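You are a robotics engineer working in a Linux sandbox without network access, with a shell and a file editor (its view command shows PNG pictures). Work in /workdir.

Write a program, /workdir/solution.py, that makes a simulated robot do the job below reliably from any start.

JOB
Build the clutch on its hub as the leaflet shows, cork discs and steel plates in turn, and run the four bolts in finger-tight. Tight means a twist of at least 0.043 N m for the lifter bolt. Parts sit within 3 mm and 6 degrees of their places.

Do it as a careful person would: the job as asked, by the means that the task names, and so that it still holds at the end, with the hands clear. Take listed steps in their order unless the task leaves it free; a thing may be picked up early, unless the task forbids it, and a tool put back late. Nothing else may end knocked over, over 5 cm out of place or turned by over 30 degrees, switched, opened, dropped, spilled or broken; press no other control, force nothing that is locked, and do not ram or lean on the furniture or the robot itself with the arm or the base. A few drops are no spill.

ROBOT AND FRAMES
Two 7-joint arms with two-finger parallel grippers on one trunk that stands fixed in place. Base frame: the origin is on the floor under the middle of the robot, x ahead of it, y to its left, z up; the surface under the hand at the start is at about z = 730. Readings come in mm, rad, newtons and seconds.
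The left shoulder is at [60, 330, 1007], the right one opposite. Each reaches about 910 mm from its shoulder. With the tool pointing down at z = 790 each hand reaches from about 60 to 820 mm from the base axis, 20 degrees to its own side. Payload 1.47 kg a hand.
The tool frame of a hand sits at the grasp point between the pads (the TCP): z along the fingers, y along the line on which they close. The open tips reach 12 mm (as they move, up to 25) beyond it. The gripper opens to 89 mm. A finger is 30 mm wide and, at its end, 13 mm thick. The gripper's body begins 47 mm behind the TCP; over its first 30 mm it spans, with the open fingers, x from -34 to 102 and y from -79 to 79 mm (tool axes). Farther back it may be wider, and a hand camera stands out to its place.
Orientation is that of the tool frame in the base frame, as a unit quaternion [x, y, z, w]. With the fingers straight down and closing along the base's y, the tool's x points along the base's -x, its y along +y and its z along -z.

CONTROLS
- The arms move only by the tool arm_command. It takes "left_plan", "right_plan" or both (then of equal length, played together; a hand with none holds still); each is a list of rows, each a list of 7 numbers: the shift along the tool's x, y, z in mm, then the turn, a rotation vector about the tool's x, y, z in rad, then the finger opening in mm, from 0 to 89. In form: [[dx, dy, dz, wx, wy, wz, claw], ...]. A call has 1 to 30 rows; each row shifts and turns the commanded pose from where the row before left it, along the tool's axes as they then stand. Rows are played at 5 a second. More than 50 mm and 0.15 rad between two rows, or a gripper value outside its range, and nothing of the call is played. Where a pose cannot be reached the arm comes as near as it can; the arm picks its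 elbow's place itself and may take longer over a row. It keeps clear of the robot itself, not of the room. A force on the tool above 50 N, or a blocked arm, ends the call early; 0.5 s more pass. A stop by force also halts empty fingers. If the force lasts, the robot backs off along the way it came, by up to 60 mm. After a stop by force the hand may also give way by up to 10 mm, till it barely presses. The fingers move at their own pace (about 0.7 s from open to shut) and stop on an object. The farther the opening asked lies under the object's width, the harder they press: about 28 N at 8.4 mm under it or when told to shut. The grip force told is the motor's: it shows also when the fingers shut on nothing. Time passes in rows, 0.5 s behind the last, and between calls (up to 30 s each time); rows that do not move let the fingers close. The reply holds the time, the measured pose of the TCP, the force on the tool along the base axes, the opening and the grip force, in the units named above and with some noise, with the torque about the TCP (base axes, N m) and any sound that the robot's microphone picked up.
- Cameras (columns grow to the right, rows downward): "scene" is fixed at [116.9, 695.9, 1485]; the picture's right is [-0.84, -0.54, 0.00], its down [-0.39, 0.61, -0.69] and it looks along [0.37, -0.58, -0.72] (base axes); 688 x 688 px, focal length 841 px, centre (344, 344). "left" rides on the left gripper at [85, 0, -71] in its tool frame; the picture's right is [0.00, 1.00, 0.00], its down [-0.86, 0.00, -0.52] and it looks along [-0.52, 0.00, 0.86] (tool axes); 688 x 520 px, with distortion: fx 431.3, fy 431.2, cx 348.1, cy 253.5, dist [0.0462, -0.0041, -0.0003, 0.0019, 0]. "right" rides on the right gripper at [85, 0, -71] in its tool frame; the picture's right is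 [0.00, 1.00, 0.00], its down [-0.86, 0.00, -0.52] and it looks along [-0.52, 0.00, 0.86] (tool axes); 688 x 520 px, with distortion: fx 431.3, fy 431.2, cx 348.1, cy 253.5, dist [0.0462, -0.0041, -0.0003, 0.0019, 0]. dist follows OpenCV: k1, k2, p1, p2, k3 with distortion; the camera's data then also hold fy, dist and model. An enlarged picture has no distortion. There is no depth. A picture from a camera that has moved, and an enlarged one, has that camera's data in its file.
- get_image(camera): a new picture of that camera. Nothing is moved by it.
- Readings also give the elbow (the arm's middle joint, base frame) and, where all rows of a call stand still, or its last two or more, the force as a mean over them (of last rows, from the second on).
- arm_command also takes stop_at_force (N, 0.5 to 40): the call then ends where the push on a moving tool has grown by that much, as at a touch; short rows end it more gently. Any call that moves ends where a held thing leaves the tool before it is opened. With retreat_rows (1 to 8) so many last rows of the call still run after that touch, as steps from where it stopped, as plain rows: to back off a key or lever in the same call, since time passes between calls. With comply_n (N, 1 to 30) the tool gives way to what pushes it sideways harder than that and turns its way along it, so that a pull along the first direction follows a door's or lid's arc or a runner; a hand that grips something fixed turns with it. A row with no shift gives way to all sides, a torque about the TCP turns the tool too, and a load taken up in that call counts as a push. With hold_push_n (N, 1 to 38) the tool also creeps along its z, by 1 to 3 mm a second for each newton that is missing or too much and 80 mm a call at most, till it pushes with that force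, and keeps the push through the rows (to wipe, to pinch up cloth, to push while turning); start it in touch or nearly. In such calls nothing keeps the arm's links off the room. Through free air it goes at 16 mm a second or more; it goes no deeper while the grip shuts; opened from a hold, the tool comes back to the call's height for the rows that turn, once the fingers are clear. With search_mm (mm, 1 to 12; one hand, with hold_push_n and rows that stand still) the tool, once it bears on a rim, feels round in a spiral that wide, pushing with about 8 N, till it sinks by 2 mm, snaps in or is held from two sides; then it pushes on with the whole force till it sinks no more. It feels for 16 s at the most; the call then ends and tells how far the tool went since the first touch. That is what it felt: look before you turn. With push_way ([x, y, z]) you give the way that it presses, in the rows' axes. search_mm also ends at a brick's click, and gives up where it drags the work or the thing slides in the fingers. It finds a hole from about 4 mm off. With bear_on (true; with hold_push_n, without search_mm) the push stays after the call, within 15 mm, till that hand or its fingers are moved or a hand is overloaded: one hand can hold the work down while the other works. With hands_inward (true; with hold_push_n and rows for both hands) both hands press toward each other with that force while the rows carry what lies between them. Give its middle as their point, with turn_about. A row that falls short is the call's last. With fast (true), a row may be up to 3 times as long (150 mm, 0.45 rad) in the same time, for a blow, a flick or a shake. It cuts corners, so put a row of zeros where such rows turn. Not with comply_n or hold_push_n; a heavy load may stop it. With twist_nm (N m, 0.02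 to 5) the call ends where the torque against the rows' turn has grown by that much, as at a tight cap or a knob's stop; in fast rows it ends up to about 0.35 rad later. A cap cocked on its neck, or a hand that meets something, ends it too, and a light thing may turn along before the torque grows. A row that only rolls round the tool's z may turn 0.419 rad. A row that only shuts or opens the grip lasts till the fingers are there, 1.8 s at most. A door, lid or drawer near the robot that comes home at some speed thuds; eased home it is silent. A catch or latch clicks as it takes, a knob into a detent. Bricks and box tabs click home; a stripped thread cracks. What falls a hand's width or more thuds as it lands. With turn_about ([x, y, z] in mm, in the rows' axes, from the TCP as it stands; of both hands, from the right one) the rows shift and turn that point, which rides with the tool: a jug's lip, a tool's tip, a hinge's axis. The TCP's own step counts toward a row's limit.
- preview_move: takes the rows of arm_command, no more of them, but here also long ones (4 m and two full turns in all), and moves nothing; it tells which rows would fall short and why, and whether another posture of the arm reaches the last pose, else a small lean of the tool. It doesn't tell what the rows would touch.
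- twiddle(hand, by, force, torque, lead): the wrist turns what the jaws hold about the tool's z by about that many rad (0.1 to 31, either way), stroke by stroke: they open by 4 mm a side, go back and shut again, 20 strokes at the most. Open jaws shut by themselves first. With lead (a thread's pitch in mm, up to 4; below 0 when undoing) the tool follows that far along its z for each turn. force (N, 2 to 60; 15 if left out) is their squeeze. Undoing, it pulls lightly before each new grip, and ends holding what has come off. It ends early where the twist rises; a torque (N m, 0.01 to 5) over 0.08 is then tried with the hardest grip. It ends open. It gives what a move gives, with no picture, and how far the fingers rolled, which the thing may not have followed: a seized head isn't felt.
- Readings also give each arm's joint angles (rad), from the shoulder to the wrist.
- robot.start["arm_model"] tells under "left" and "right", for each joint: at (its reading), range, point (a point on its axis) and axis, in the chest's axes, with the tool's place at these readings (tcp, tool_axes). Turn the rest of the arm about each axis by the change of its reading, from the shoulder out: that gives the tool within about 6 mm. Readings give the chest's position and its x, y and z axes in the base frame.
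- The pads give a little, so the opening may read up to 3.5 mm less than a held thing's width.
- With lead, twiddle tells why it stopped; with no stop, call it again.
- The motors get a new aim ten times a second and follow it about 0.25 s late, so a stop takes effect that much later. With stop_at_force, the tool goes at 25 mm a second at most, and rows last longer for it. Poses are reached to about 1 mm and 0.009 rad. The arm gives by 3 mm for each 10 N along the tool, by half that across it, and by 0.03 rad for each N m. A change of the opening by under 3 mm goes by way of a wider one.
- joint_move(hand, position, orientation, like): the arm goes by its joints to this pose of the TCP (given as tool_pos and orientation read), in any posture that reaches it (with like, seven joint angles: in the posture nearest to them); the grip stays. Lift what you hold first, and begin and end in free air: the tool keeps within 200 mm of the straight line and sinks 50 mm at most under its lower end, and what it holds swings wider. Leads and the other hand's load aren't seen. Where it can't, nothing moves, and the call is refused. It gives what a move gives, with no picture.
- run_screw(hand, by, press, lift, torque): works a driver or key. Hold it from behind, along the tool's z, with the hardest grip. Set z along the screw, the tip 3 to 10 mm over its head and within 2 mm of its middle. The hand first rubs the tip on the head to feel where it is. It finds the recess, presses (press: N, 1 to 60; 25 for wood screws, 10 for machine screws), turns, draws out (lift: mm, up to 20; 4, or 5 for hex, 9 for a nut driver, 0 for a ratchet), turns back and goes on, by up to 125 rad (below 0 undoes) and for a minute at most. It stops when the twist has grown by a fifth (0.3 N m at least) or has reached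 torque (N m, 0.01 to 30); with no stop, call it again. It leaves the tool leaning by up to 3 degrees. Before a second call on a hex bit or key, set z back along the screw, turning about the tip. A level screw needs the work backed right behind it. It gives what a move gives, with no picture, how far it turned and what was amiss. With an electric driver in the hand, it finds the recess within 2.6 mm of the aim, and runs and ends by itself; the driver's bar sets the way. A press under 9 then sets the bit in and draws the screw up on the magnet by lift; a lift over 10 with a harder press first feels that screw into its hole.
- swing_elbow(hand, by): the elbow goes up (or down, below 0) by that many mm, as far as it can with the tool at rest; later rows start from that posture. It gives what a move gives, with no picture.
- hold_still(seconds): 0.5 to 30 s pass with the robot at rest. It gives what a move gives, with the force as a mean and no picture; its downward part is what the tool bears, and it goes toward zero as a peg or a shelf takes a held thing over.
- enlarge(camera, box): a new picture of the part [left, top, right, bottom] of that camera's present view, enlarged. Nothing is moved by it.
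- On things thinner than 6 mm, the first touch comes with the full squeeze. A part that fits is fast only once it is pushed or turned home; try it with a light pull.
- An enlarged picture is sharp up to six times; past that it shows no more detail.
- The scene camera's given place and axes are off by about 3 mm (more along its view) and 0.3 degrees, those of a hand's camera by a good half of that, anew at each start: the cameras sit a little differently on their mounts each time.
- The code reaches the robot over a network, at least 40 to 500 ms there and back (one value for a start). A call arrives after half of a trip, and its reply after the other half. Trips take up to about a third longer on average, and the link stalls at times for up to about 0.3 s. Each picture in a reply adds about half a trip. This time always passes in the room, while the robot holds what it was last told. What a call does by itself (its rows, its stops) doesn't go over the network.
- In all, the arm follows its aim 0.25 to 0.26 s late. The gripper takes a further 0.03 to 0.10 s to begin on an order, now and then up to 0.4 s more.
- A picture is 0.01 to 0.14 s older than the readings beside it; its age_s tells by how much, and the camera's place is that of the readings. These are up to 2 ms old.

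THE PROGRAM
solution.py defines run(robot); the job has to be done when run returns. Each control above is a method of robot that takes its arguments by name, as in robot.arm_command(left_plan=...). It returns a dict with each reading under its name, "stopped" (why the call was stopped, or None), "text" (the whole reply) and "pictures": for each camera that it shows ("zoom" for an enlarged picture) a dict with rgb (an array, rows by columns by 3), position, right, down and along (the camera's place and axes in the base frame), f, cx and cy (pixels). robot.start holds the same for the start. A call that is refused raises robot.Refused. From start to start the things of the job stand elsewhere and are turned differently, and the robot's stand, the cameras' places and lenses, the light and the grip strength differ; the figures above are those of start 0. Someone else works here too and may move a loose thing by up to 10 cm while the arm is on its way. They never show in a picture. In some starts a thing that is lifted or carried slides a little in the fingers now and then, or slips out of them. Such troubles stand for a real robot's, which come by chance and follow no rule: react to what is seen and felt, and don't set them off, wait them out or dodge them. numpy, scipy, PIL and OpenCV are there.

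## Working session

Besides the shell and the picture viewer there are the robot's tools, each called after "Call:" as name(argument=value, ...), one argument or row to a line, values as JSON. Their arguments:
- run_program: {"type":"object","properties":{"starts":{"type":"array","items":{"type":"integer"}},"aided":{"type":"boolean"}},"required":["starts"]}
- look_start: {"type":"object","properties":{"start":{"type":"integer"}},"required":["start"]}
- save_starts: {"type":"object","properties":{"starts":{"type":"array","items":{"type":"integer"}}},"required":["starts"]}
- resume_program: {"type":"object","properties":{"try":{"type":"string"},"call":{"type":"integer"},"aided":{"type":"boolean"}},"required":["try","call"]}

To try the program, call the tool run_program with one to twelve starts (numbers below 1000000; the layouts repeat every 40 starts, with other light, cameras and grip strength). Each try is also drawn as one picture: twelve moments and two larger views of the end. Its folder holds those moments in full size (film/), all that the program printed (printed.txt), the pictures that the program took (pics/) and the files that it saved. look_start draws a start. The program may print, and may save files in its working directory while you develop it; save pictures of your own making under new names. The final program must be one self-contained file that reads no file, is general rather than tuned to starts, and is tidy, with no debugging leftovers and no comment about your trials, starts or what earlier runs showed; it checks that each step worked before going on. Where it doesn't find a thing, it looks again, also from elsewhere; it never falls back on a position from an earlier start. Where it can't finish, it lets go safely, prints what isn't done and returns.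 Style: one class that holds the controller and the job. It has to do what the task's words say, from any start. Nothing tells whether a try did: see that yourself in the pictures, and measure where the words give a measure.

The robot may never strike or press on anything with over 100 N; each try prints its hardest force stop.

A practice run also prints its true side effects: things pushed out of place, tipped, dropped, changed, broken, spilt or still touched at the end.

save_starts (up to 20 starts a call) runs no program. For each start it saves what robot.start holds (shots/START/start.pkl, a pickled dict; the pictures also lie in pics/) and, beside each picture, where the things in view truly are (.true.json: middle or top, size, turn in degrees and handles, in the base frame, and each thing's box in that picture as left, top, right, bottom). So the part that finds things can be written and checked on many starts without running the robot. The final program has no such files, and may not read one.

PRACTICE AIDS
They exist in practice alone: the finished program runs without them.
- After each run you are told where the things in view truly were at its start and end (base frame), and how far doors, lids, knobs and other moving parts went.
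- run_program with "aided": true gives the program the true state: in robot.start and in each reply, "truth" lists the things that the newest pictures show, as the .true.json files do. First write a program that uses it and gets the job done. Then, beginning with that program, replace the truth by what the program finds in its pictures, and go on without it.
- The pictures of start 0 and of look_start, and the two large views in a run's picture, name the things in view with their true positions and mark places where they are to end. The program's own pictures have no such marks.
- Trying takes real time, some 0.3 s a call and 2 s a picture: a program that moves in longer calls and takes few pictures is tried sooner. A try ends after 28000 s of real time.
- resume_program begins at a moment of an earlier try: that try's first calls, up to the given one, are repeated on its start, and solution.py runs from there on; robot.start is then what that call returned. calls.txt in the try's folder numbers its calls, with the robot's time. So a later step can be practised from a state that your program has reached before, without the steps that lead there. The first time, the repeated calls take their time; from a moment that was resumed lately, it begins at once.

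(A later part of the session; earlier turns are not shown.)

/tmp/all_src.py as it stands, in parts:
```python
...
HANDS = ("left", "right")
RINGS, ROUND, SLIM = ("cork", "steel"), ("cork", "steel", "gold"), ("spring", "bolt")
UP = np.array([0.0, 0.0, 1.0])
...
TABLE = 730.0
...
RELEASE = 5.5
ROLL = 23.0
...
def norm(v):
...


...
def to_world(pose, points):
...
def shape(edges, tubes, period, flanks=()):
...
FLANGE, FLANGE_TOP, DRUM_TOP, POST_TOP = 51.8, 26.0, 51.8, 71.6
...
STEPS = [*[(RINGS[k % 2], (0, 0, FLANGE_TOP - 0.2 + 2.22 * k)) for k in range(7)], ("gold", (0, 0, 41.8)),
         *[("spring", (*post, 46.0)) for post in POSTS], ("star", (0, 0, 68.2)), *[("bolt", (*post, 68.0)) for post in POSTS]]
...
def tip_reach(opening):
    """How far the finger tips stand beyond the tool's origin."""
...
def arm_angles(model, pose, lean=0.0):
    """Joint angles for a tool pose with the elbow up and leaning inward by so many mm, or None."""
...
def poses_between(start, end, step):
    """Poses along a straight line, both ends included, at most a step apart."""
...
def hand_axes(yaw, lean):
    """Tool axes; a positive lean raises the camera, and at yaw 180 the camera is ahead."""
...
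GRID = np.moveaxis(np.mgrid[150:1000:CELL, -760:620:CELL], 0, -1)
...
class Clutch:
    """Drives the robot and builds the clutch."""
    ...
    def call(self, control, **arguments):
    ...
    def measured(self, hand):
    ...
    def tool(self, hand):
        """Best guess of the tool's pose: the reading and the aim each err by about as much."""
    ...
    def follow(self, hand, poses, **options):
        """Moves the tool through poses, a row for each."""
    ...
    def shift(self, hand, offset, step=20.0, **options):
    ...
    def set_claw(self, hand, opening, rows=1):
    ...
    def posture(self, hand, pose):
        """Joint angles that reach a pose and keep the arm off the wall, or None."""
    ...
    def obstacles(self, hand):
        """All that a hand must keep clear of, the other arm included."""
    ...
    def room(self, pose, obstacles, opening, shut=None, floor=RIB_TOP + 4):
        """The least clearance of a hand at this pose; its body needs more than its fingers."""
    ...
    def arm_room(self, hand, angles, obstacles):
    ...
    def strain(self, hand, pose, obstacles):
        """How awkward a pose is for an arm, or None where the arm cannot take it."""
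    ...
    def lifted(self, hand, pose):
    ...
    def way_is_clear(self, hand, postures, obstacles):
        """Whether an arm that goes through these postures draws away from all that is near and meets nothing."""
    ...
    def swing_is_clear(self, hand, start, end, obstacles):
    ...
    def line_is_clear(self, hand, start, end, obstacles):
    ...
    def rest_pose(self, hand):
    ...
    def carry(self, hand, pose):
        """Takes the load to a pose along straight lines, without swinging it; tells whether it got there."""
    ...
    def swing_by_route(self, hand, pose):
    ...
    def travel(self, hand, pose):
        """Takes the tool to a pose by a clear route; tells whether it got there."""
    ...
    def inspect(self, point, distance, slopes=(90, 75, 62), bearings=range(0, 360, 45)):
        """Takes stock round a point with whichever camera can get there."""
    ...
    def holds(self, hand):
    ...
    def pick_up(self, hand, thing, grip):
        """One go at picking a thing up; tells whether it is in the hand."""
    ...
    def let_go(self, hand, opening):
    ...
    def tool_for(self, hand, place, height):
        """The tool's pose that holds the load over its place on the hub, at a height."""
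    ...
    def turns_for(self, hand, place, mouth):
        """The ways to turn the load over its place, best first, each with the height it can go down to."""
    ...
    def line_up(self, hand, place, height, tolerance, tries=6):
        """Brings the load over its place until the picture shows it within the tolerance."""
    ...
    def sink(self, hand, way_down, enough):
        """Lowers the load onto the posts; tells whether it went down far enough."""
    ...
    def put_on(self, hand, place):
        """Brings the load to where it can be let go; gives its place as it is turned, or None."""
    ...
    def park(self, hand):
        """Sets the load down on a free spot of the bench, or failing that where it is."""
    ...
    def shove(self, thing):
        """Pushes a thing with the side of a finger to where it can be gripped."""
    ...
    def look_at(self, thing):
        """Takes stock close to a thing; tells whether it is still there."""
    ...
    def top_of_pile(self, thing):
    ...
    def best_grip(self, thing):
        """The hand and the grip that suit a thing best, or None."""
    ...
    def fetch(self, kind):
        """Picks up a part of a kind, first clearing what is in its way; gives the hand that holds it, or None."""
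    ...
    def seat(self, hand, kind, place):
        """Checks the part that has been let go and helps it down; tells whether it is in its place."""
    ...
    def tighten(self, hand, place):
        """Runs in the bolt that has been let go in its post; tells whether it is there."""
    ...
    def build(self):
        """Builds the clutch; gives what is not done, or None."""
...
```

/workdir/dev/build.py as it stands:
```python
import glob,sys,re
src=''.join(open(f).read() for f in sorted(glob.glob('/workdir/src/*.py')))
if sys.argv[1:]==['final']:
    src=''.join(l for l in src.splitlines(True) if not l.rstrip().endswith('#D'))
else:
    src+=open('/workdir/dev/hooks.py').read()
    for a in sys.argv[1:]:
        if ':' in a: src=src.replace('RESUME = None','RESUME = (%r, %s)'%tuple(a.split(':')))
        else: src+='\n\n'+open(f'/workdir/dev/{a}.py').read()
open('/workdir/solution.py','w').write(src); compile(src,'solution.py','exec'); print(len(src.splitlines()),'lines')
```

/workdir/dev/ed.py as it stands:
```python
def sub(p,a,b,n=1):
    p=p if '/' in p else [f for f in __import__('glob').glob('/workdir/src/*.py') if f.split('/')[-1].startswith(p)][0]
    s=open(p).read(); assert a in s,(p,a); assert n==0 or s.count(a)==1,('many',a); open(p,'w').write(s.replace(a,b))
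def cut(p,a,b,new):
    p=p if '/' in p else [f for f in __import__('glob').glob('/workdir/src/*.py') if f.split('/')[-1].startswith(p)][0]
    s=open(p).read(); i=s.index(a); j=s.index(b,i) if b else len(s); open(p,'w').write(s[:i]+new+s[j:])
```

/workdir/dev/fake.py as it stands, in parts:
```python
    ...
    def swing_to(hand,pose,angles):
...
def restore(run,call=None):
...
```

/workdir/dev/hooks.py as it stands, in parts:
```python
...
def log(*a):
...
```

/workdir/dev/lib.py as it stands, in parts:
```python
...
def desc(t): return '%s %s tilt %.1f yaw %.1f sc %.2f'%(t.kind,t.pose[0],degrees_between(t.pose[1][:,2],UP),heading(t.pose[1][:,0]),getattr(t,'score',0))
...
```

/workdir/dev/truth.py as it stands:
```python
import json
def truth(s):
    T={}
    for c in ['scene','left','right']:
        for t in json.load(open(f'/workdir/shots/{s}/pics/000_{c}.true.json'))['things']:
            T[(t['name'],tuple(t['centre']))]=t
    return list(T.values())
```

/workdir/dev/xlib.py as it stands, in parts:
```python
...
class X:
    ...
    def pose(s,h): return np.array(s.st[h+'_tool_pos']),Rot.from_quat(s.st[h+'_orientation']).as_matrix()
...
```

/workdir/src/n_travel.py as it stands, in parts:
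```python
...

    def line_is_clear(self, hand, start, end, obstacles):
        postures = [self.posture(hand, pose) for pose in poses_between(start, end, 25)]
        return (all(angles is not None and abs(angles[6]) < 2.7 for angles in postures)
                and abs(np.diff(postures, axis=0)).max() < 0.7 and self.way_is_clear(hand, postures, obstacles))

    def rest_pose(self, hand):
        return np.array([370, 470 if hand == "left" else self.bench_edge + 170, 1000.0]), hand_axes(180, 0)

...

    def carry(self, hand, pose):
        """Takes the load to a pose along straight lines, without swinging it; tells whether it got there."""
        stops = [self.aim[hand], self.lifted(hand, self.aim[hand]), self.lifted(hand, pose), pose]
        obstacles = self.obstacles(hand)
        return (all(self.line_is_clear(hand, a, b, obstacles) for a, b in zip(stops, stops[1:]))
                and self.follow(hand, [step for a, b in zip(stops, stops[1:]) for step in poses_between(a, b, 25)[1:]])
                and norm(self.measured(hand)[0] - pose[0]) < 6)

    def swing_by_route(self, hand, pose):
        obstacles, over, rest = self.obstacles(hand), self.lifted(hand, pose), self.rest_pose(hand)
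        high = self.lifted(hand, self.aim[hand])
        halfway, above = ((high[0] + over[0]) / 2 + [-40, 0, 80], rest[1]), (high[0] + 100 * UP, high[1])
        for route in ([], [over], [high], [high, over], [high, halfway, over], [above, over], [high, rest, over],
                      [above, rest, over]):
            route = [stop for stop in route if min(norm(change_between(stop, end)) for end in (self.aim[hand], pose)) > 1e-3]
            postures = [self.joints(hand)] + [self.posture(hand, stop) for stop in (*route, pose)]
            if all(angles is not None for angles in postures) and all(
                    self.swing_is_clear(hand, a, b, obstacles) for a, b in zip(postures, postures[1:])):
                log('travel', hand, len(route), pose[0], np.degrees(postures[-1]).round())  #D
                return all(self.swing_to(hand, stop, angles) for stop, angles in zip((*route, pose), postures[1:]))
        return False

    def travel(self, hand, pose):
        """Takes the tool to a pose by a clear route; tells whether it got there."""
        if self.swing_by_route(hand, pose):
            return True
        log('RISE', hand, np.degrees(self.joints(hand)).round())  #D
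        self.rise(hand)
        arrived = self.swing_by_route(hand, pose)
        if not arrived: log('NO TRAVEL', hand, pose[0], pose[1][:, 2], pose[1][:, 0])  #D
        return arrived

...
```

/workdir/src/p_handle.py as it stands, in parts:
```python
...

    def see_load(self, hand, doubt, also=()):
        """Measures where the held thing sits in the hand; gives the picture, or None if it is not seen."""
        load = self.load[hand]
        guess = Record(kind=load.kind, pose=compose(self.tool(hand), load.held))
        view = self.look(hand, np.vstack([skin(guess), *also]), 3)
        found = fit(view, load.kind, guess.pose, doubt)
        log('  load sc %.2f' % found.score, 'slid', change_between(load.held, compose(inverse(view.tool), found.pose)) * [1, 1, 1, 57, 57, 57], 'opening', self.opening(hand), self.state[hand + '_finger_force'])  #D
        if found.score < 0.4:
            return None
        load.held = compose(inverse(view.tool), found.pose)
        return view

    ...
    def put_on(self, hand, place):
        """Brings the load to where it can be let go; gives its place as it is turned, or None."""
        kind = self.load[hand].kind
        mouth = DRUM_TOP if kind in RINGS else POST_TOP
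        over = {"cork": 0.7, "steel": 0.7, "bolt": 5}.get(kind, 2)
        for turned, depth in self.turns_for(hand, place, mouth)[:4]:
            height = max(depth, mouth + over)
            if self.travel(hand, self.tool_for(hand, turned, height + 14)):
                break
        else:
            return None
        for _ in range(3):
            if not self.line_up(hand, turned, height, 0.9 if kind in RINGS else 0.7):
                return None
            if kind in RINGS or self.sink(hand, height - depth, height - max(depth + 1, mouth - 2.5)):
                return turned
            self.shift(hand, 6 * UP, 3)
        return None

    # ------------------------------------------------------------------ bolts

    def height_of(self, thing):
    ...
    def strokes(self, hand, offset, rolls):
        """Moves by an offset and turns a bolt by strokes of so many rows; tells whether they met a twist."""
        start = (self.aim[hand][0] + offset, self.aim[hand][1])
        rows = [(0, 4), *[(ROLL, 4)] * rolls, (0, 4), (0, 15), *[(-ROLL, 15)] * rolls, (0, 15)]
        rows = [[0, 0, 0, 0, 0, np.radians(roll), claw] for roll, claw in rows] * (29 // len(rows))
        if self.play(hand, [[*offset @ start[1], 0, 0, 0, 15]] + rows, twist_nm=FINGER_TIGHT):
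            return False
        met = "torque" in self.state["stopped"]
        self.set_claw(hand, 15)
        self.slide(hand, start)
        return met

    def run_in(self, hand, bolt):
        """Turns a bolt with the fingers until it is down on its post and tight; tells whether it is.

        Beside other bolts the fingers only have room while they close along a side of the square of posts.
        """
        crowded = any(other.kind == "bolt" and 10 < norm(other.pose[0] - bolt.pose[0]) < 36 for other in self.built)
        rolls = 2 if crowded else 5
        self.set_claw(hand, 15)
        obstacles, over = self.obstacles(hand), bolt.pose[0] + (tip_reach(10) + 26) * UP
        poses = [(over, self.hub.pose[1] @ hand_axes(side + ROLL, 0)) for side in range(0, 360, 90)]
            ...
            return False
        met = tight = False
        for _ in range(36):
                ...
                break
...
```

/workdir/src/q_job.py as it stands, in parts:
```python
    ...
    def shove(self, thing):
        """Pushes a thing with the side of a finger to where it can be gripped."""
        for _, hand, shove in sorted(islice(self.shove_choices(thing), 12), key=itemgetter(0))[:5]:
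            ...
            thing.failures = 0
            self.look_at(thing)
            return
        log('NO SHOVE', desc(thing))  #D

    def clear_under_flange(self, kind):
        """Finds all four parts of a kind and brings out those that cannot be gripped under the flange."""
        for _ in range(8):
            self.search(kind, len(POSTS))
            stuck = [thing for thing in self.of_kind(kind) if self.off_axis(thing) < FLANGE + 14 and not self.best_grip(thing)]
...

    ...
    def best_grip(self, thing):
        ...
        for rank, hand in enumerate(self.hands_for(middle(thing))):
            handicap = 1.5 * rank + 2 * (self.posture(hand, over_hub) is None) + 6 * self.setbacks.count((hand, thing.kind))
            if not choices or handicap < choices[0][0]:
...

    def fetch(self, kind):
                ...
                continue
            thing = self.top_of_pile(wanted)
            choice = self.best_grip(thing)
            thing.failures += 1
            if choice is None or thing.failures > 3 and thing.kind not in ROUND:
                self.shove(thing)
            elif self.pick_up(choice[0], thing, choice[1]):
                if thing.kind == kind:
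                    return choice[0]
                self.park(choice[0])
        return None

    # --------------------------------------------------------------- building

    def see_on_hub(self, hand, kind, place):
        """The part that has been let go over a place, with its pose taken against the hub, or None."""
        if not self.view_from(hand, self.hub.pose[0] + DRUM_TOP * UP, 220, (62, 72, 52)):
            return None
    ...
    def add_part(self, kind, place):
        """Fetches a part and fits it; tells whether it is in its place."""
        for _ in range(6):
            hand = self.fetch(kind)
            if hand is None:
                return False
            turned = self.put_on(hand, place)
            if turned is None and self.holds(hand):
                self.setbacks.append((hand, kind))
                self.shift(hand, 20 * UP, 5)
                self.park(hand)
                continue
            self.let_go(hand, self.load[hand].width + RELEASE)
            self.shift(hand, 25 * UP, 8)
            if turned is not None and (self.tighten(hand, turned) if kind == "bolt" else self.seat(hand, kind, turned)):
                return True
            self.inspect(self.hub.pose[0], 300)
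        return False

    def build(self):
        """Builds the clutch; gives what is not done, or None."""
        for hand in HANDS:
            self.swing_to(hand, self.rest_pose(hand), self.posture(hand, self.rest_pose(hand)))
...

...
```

```bash
cd /workdir/dev; PYTHONPATH=. python3 /tmp/e1.py; grep -n LEVELS ../src/*.py; python3 - <<'EOF'
from truth import truth
for t in truth(9): print(t)
EOF
grep -h LOOSE ../runs/055_start9/log.txt
```

```text
{'name': 'cork clutch disc', 'centre': [434.0, 156.0, 744.0], 'size': [114.0, 114.0, 3.0], 'yaw': -90.0, 'tilt': 0, 'foot_top_z': [743.0, 746.0]}
{'name': 'steel clutch plate', 'centre': [393.0, -123.0, 740.0], 'size': [102.0, 102.0, 2.0], 'yaw': 73.0, 'tilt': 5, 'foot_top_z': [733.0, 747.0], 'box': [445, -19, 613, 83]}
{'name': 'cork clutch disc', 'centre': [526.0, -100.0, 744.0], 'size': [114.0, 114.0, 3.0], 'yaw': -179.0, 'tilt': 0, 'foot_top_z': [743.0, 746.0], 'box': [448, 117, 594, 250]}
{'name': 'steel clutch plate', 'centre': [456.0, -203.0, 744.0], 'size': [102.0, 102.0, 2.0], 'yaw': 63.0, 'tilt': 0, 'foot_top_z': [743.0, 745.0], 'box': [332, 23, 470, 168]}
{'name': 'cork clutch disc', 'centre': [514.0, 403.0, 735.0], 'size': [114.0, 114.0, 3.0], 'yaw': -53.0, 'tilt': 4, 'foot_top_z': [728.0, 741.0]}
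{'name': 'steel clutch plate', 'centre': [585.0, -410.0, 741.0], 'size': [102.0, 102.0, 2.0], 'yaw': -120.0, 'tilt': 12, 'foot_top_z': [726.0, 756.0], 'box': [107, 196, 213, 296]}
{'name': 'cork clutch disc', 'centre': [436.0, 302.0, 744.0], 'size': [114.0, 114.0, 3.0], 'yaw': -134.0, 'tilt': 0, 'foot_top_z': [743.0, 746.0]}
{'name': 'gold pressure plate', 'centre': [413.0, -247.0, 751.0], 'size': [106.0, 106.0, 13.0], 'yaw': 48.0, 'tilt': 2, 'foot_top_z': [742.0, 760.0], 'box': [256, -15, 418, 119]}
{'name': 'blue coil spring', 'centre': [507.0, 14.0, 738.0], 'size': [16.0, 16.0, 22.0], 'yaw': -90.0, 'tilt': 90, 'foot_top_z': [727.0, 749.0], 'box': [652, 148, 686, 178]}
{'name': 'blue coil spring', 'centre': [447.0, 11.0, 749.0], 'size': [16.0, 16.0, 22.0], 'yaw': 99.0, 'tilt': 0, 'foot_top_z': [738.0, 760.0]}
{'name': 'blue coil spring', 'centre': [408.0, 14.0, 749.0], 'size': [16.0, 16.0, 22.0], 'yaw': 105.0, 'tilt': 0, 'foot_top_z': [738.0, 760.0]}
{'name': 'blue coil spring', 'centre': [703.0, 28.0, 741.0], 'size': [16.0, 16.0, 22.0], 'yaw': -75.0, 'tilt': 0, 'foot_top_z': [730.0, 752.0], 'box': [595, 337, 623, 362]}
{'name': 'star plate', 'centre': [553.0, -445.0, 739.0], 'size': [47.0, 47.0, 8.0], 'yaw': -147.0, 'tilt': 10, 'foot_top_z': [729.0, 749.0], 'box': [76, 183, 145, 244]}
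{'name': 'lifter bolt', 'centre': [686.0, 244.0, 741.0], 'size': [14.0, 14.0, 21.0], 'yaw': 126.0, 'tilt': 0, 'foot_top_z': [730.0, 751.0]}
{'name': 'lifter bolt', 'centre': [376.0, -30.0, 749.0], 'size': [14.0, 14.0, 21.0], 'yaw': -103.0, 'tilt': 0, 'foot_top_z': [738.0, 759.0]}
{'name': 'lifter bolt', 'centre': [336.0, 3.0, 741.0], 'size': [14.0, 14.0, 21.0], 'yaw': -140.0, 'tilt': 0, 'foot_top_z': [730.0, 751.0]}
[109/89] LOOSE [502.22  63.6  739.59] bolt [502.19  63.61 729.39] tilt 0.2 yaw -0.4 sc 0.57
[109/89] LOOSE [336.56   3.07 740.24] bolt [336.54   3.09 730.04] tilt 0.2 yaw 9.8 sc 0.56
[109/89] LOOSE [684.98 244.05 740.49] bolt [684.98 244.16 730.29] tilt 0.6 yaw -18.9 sc 0.52
[109/89] LOOSE [375.6  -29.94 748.2 ] bolt [375.76 -29.91 738.  ] tilt 0.9 yaw -13.0 sc 0.73
[109/89] LOOSE [525.98 -99.48 744.51] cork [525.99 -99.48 743.01] tilt 0.2 yaw 1.5 sc 0.76
[109/89] LOOSE [433.56 156.57 744.89] cork [433.56 156.59 743.39] tilt 0.6 yaw 0.5 sc 0.81
[109/89] LOOSE [435.49 302.42 745.4 ] cork [435.5  302.42 743.9 ] tilt 0.1 yaw -14.0 sc 0.69
[109/89] LOOSE [513.31 403.08 735.65] cork [513.32 402.98 734.16] tilt 4.0 yaw 6.5 sc 0.72
[109/89] LOOSE [ 413.43 -247.88  749.78] gold [ 413.57 -247.66  743.58] tilt 2.4 yaw -42.5 sc 0.80
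[109/89] LOOSE [506.64  14.9  738.28] spring [495.64  14.84 738.27] tilt 90.0 yaw -89.7 sc 0.56
[109/89] LOOSE [703.63  28.24 742.72] spring [703.7   28.05 731.72] tilt 1.1 yaw -74.8 sc 0.71
[109/89] LOOSE [410.04  11.34 752.33] spring [409.93  11.51 741.33] tilt 1.1 yaw -60.1 sc 0.69
[109/89] LOOSE [450.95   7.45 750.57] spring [450.95   7.64 739.57] tilt 1.0 yaw 134.9 sc 0.74
[109/89] LOOSE [ 552.65 -446.13  740.53] star [ 552.59 -445.39  736.6 ] tilt 10.7 yaw 33.2 sc 0.76
[109/89] LOOSE [ 392.36 -123.44  740.12] steel [ 392.35 -123.35  739.12] tilt 5.1 yaw 13.0 sc 0.88
[109/89] LOOSE [ 456.64 -203.5   742.82] steel [ 456.64 -203.5   741.82] tilt 0.1 yaw 3.3 sc 0.84
[109/89] LOOSE [ 584.2  -410.89  741.35] steel [ 584.2  -410.68  740.37] tilt 11.6 yaw 0.8 sc 0.67
```

```bash
cd /workdir/dev; cat > /tmp/r.py <<'EOF'
from fake import *
import lib
rng=np.random.default_rng(1)
c=restore('057_start8'); c.rough=np.zeros(GRID.shape[:2]); c.load=dict.fromkeys(HANDS)
print(c.bench_edge,c.hub.pose[0])
c.swing_to('left',c.rest_pose('left'),c.posture('left',c.rest_pose('left')))
obs=c.obstacles('right'); P=[]
while len(P)<60:
    p=(np.array([rng.uniform(280,720),rng.uniform(-430,150),rng.uniform(860,1050)]),hand_axes(rng.uniform(0,360),rng.choice([0,0,30,45])))
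    if c.strain('right',p,obs) is not None and c.room(p,obs,89)>10: P.append(p)
lib.log=lambda *a:0
for r in [(370,170,1000),(430,170,960),(430,170,1000),(400,200,1000),(430,200,1000),(370,200,1000)]:
    R=(np.array([r[0],c.bench_edge+r[1],r[2]],float),hand_axes(180,0)); q=c.posture('right',R)
    ok=[c.swing_is_clear('right',c.posture('right',p),q,obs) for p in P]
    print(r,np.degrees(q).round(),sum(ok),len(ok),c.arm_room('right',q,obs))
    if r[0]==370 and r[1]==170:
      for p,o in zip(P,ok):
        if not o:
            a=c.posture('right',p); print('   ',p[0],np.degrees(a).round(),np.round([c.arm_room('right',x,obs) for x in np.linspace(a,q,7)]))
EOF
PYTHONPATH=. python3 /tmp/r.py
```

```text
Traceback (most recent call last):
  File "/tmp/r.py", line 1, in <module>
    from fake import *
  File "/workdir/dev/fake.py", line 1, in <module>
    from lib import *
  File "/workdir/dev/lib.py", line 3, in <module>
    from mont import mont
  File "/workdir/dev/mont.py", line 1, in <module>
    import sys, cv2, numpy as np
ModuleNotFoundError: No module named 'cv2'
```

```bash
cd /workdir/dev; echo $PYTHONPATH; python3 - < /tmp/r.py
```

```text
-487.0 [ 380.46 -124.82  738.  ]
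(370, 170, 1000) [  2. -33.   0. 141.  -0.  72.   2.] 50 60 5.961741365576302
    [292.13   7.04 962.25] [ 55. -11.   0. 130.  -0.  61. 117.] [58. 31. 10. -4. -9. -6.  6.]
    [ 413.41 -166.97  885.47] [ 44. -10.  -0. 150. -63.  51. 126.] [44. 23.  7. -3. -6. -3.  6.]
    [382.04  57.91 934.11] [  50.    8.   -0.  112.   -0.   59. -121.] [126.  82.  45.  18.   2.  -2.   6.]
    [438.31 -57.92 932.39] [ 48.   2.   0. 124. -35.  60. 111.] [97. 61. 31. 10. -1. -3.  6.]
    [ 287.36 -143.73 1044.6 ] [ 57. -21.   0. 126. -21.  97. 136.] [ 19.   1. -11. -16. -15.  -8.   6.]
    [ 364.39 -118.56  945.7 ] [  35.  -18.    0.  139.   -0.   59. -130.] [10.  0. -5. -8. -7. -2.  6.]
    [ 320.92  128.65 1003.14] [ 60.  10.  -0.  99.  -0.  71. 119.] [160. 106.  60.  24.   3.  -3.   6.]
    [ 294.12   38.31 1009.49] [  43.   -3.    0.  116.   29.   78. -116.] [68. 41. 19.  4. -3. -2.  6.]
    [301.77 -34.77 943.59] [ 74.  -8.  -0. 137. -46.  72. 127.] [108.  65.  29.   3. -10.  -9.   6.]
    [488.01  34.   982.16] [ 39.  -1.   0. 131. -62.  13.  73.] [65. 39. 19.  6. -1. -1.  6.]
(430, 170, 960) [  2. -19.  -0. 137.  -0.  62.   2.] 60 60 9.082237266076959
(430, 170, 1000) [  2. -20.  -0. 132.  -0.  69.   2.] 60 60 8.780153311707522
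(400, 200, 1000) [ -4. -26.  10. 136.   5.  70.   3.] 60 60 26.036616889349148
(430, 200, 1000) [  7. -20.  -0. 131.  -0.  68.   7.] 60 60 5.537415716601231
(370, 200, 1000) [ -1. -33.   8. 141.   4.  72.   4.] 59 60 20.914163712291497
```

```bash
cd /workdir/dev; python3 - <<'EOF'
from ed import *
sub('n_travel','np.array([370, 470 if','np.array([430, 470 if')
cut('n_travel','    def line_is_clear','    def rest_pose','''    def line_is_clear(self, hand, start, end, obstacles):
        postures = [arm_angles(self.arms[hand], pose) for pose in poses_between(start, end, 25)]
        return (all(angles is not None and abs(angles[6]) < 2.7 for angles in postures)
                and abs(np.diff(postures, axis=0)).max() < 0.7 and self.arm_room(hand, postures[-1], obstacles) > 0
                and self.way_is_clear(hand, postures, obstacles))

''')
cut('n_travel','    def carry','    def swing_by_route','''    def carry(self, hand, pose):
        """Takes the load to a pose along straight lines, without swinging it; tells whether it got there."""
        stops = [self.aim[hand], self.lifted(hand, self.aim[hand]), self.lifted(hand, pose), pose]
        legs, obstacles = list(zip(stops, stops[1:])), self.obstacles(hand)
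        return (all(self.line_is_clear(hand, *leg, obstacles) for leg in legs)
                and not log('carry', hand, pose[0])  #D
                and self.follow(hand, [step for leg in legs for step in poses_between(*leg, 25)[1:]])
                and norm(self.measured(hand)[0] - pose[0]) < 6)

''')
sub('n_travel','''        """Takes the tool to a pose by a clear route; tells whether it got there."""
        if self.swing_by_route(hand, pose):
            return True
''','''        """Takes the tool, with its load if it has one, to a pose by a clear route; tells whether it got there."""
        if self.load[hand] and self.carry(hand, pose):
            return True
        if not self.has_lost(hand) and self.swing_by_route(hand, pose):
            return True
        if self.has_lost(hand):
            return False
''')
sub('p_handle','''    def see_load(''','''    def has_lost(self, hand):
        return self.load[hand] is not None and not self.holds(hand)

    def see_load(''')
cut('p_handle','''        for turned, depth in self.turns_for(hand, place, mouth)[:4]:''','''    # ------------------------------------------------------------------ bolts''','''        for turned, depth in self.turns_for(hand, place, mouth)[:4]:
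            height = max(depth, mouth + over)
            if self.travel(hand, self.tool_for(hand, turned, height + 14)) or self.has_lost(hand):
                break
        else:
            return None
        for _ in range(3):
            lined_up = self.holds(hand) and self.line_up(hand, turned, height, 0.9 if kind in RINGS else 0.7)
            if lined_up and (kind in RINGS or self.sink(hand, height - depth, height - max(depth + 1, mouth - 2.5))):
                return turned
            if self.has_lost(hand):
                return turned
            self.shift(hand, 6 * UP, 3)
        return None

''')
sub('p_handle','''"""Brings the load to where it can be let go; gives its place as it is turned, or None."""''','''"""Takes the load to where it can be let go, unless it slips out; gives its place as it is turned, or None."""''')
cut('p_handle','''        rolls = 2 if crowded else 5
''','''        met = tight = False''','''        self.set_claw(hand, 15)
        obstacles, over, choices = self.obstacles(hand), bolt.pose[0] + (tip_reach(10) + 26) * UP, []
        for rolls, side in product((2,) if crowded else (5, 2), range(0, 360, 90)):
            sweep = [(over, self.hub.pose[1] @ hand_axes(side + ROLL * (1 - k), 0)) for k in range(rolls + 1)]
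            strains = [self.strain(hand, pose, obstacles) for pose in sweep]
            if (self.hub.pose[0] - over) @ sweep[0][1][:, 0] > 0 and None not in strains:
                choices.append((max(strains) - rolls, rolls, sweep[0]))
        rolls = next((rolls for _, rolls, pose in sorted(choices, key=itemgetter(0)) if self.travel(hand, pose)), 0)
        if not rolls:
            return False
''')
cut('q_job','''            turned = self.put_on(hand, place)
''','''    def build(self)''','''            turned = self.put_on(hand, place)
            if turned is None and self.holds(hand):
                self.setbacks.append((hand, kind))
                self.park(hand)
                continue
            spot = to_world(self.tool(hand), self.load[hand].held[0])
            if self.has_lost(hand): log('LOST', kind, spot, 'rel', spot - self.hub.pose[0])  #D
            self.let_go(hand, self.load[hand].width + RELEASE)
            self.shift(hand, 25 * UP, 8)
            over_hub = turned is not None and norm((spot - self.hub.pose[0])[:2]) < FLANGE
            if over_hub and (self.tighten(hand, turned) if kind == "bolt" else self.seat(hand, kind, turned)):
                return True
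            self.inspect(np.r_[spot[:2], TABLE], 330)
        return False

''')
sub('q_job','''        for _ in range(6):
            hand = self.fetch(kind)''','''        for _ in range(8):
            hand = self.fetch(kind)''')
sub('q_job','''            self.look_at(thing)
            return
        log('NO SHOVE', desc(thing))  #D
''','''            self.look_at(thing)
            return True
        log('NO SHOVE', desc(thing))  #D
        return False
''')
sub('q_job','''"""Pushes a thing with the side of a finger to where it can be gripped."""''','''"""Pushes a thing with the side of a finger to where it can be gripped; tells whether it got at it."""''')
cut('q_job','''            thing = self.top_of_pile(wanted)
''','''    # --------------------------------------------------------------- building''','''            thing = self.top_of_pile(wanted)
            choice = self.best_grip(thing)
            thing.failures += 1
            if (choice is None or thing.failures > 3 and thing.kind not in ROUND) and self.shove(thing):
                continue
            if choice is None and thing is not wanted:
                thing, choice = wanted, self.best_grip(wanted)
            if choice is None:
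                wanted.failures += 5
            elif self.pick_up(choice[0], thing, choice[1]):
                if thing.kind == kind:
                    return choice[0]
                self.park(choice[0])
        return None

''')
sub('q_job','6 * self.setbacks.count','3 * self.setbacks.count')
sub('q_job','handicap = 1.5 * rank','handicap = 2.5 * rank')
EOF
cat > x7.py <<'EOF'
def run(robot):
    c = Clutch(robot)
    c.follow_leaflet = lambda: None
    c.build()
    c.call('hold_still', seconds=0.5); c.call('hold_still', seconds=0.5)
EOF
cd ..; python3 dev/build.py x7
```

```text
2005 lines
```

```bash
cd /workdir; cat > dev/x7.py <<'EOF'
del STEPS[3:]
EOF
python3 dev/build.py x7
```

```text
2001 lines
```

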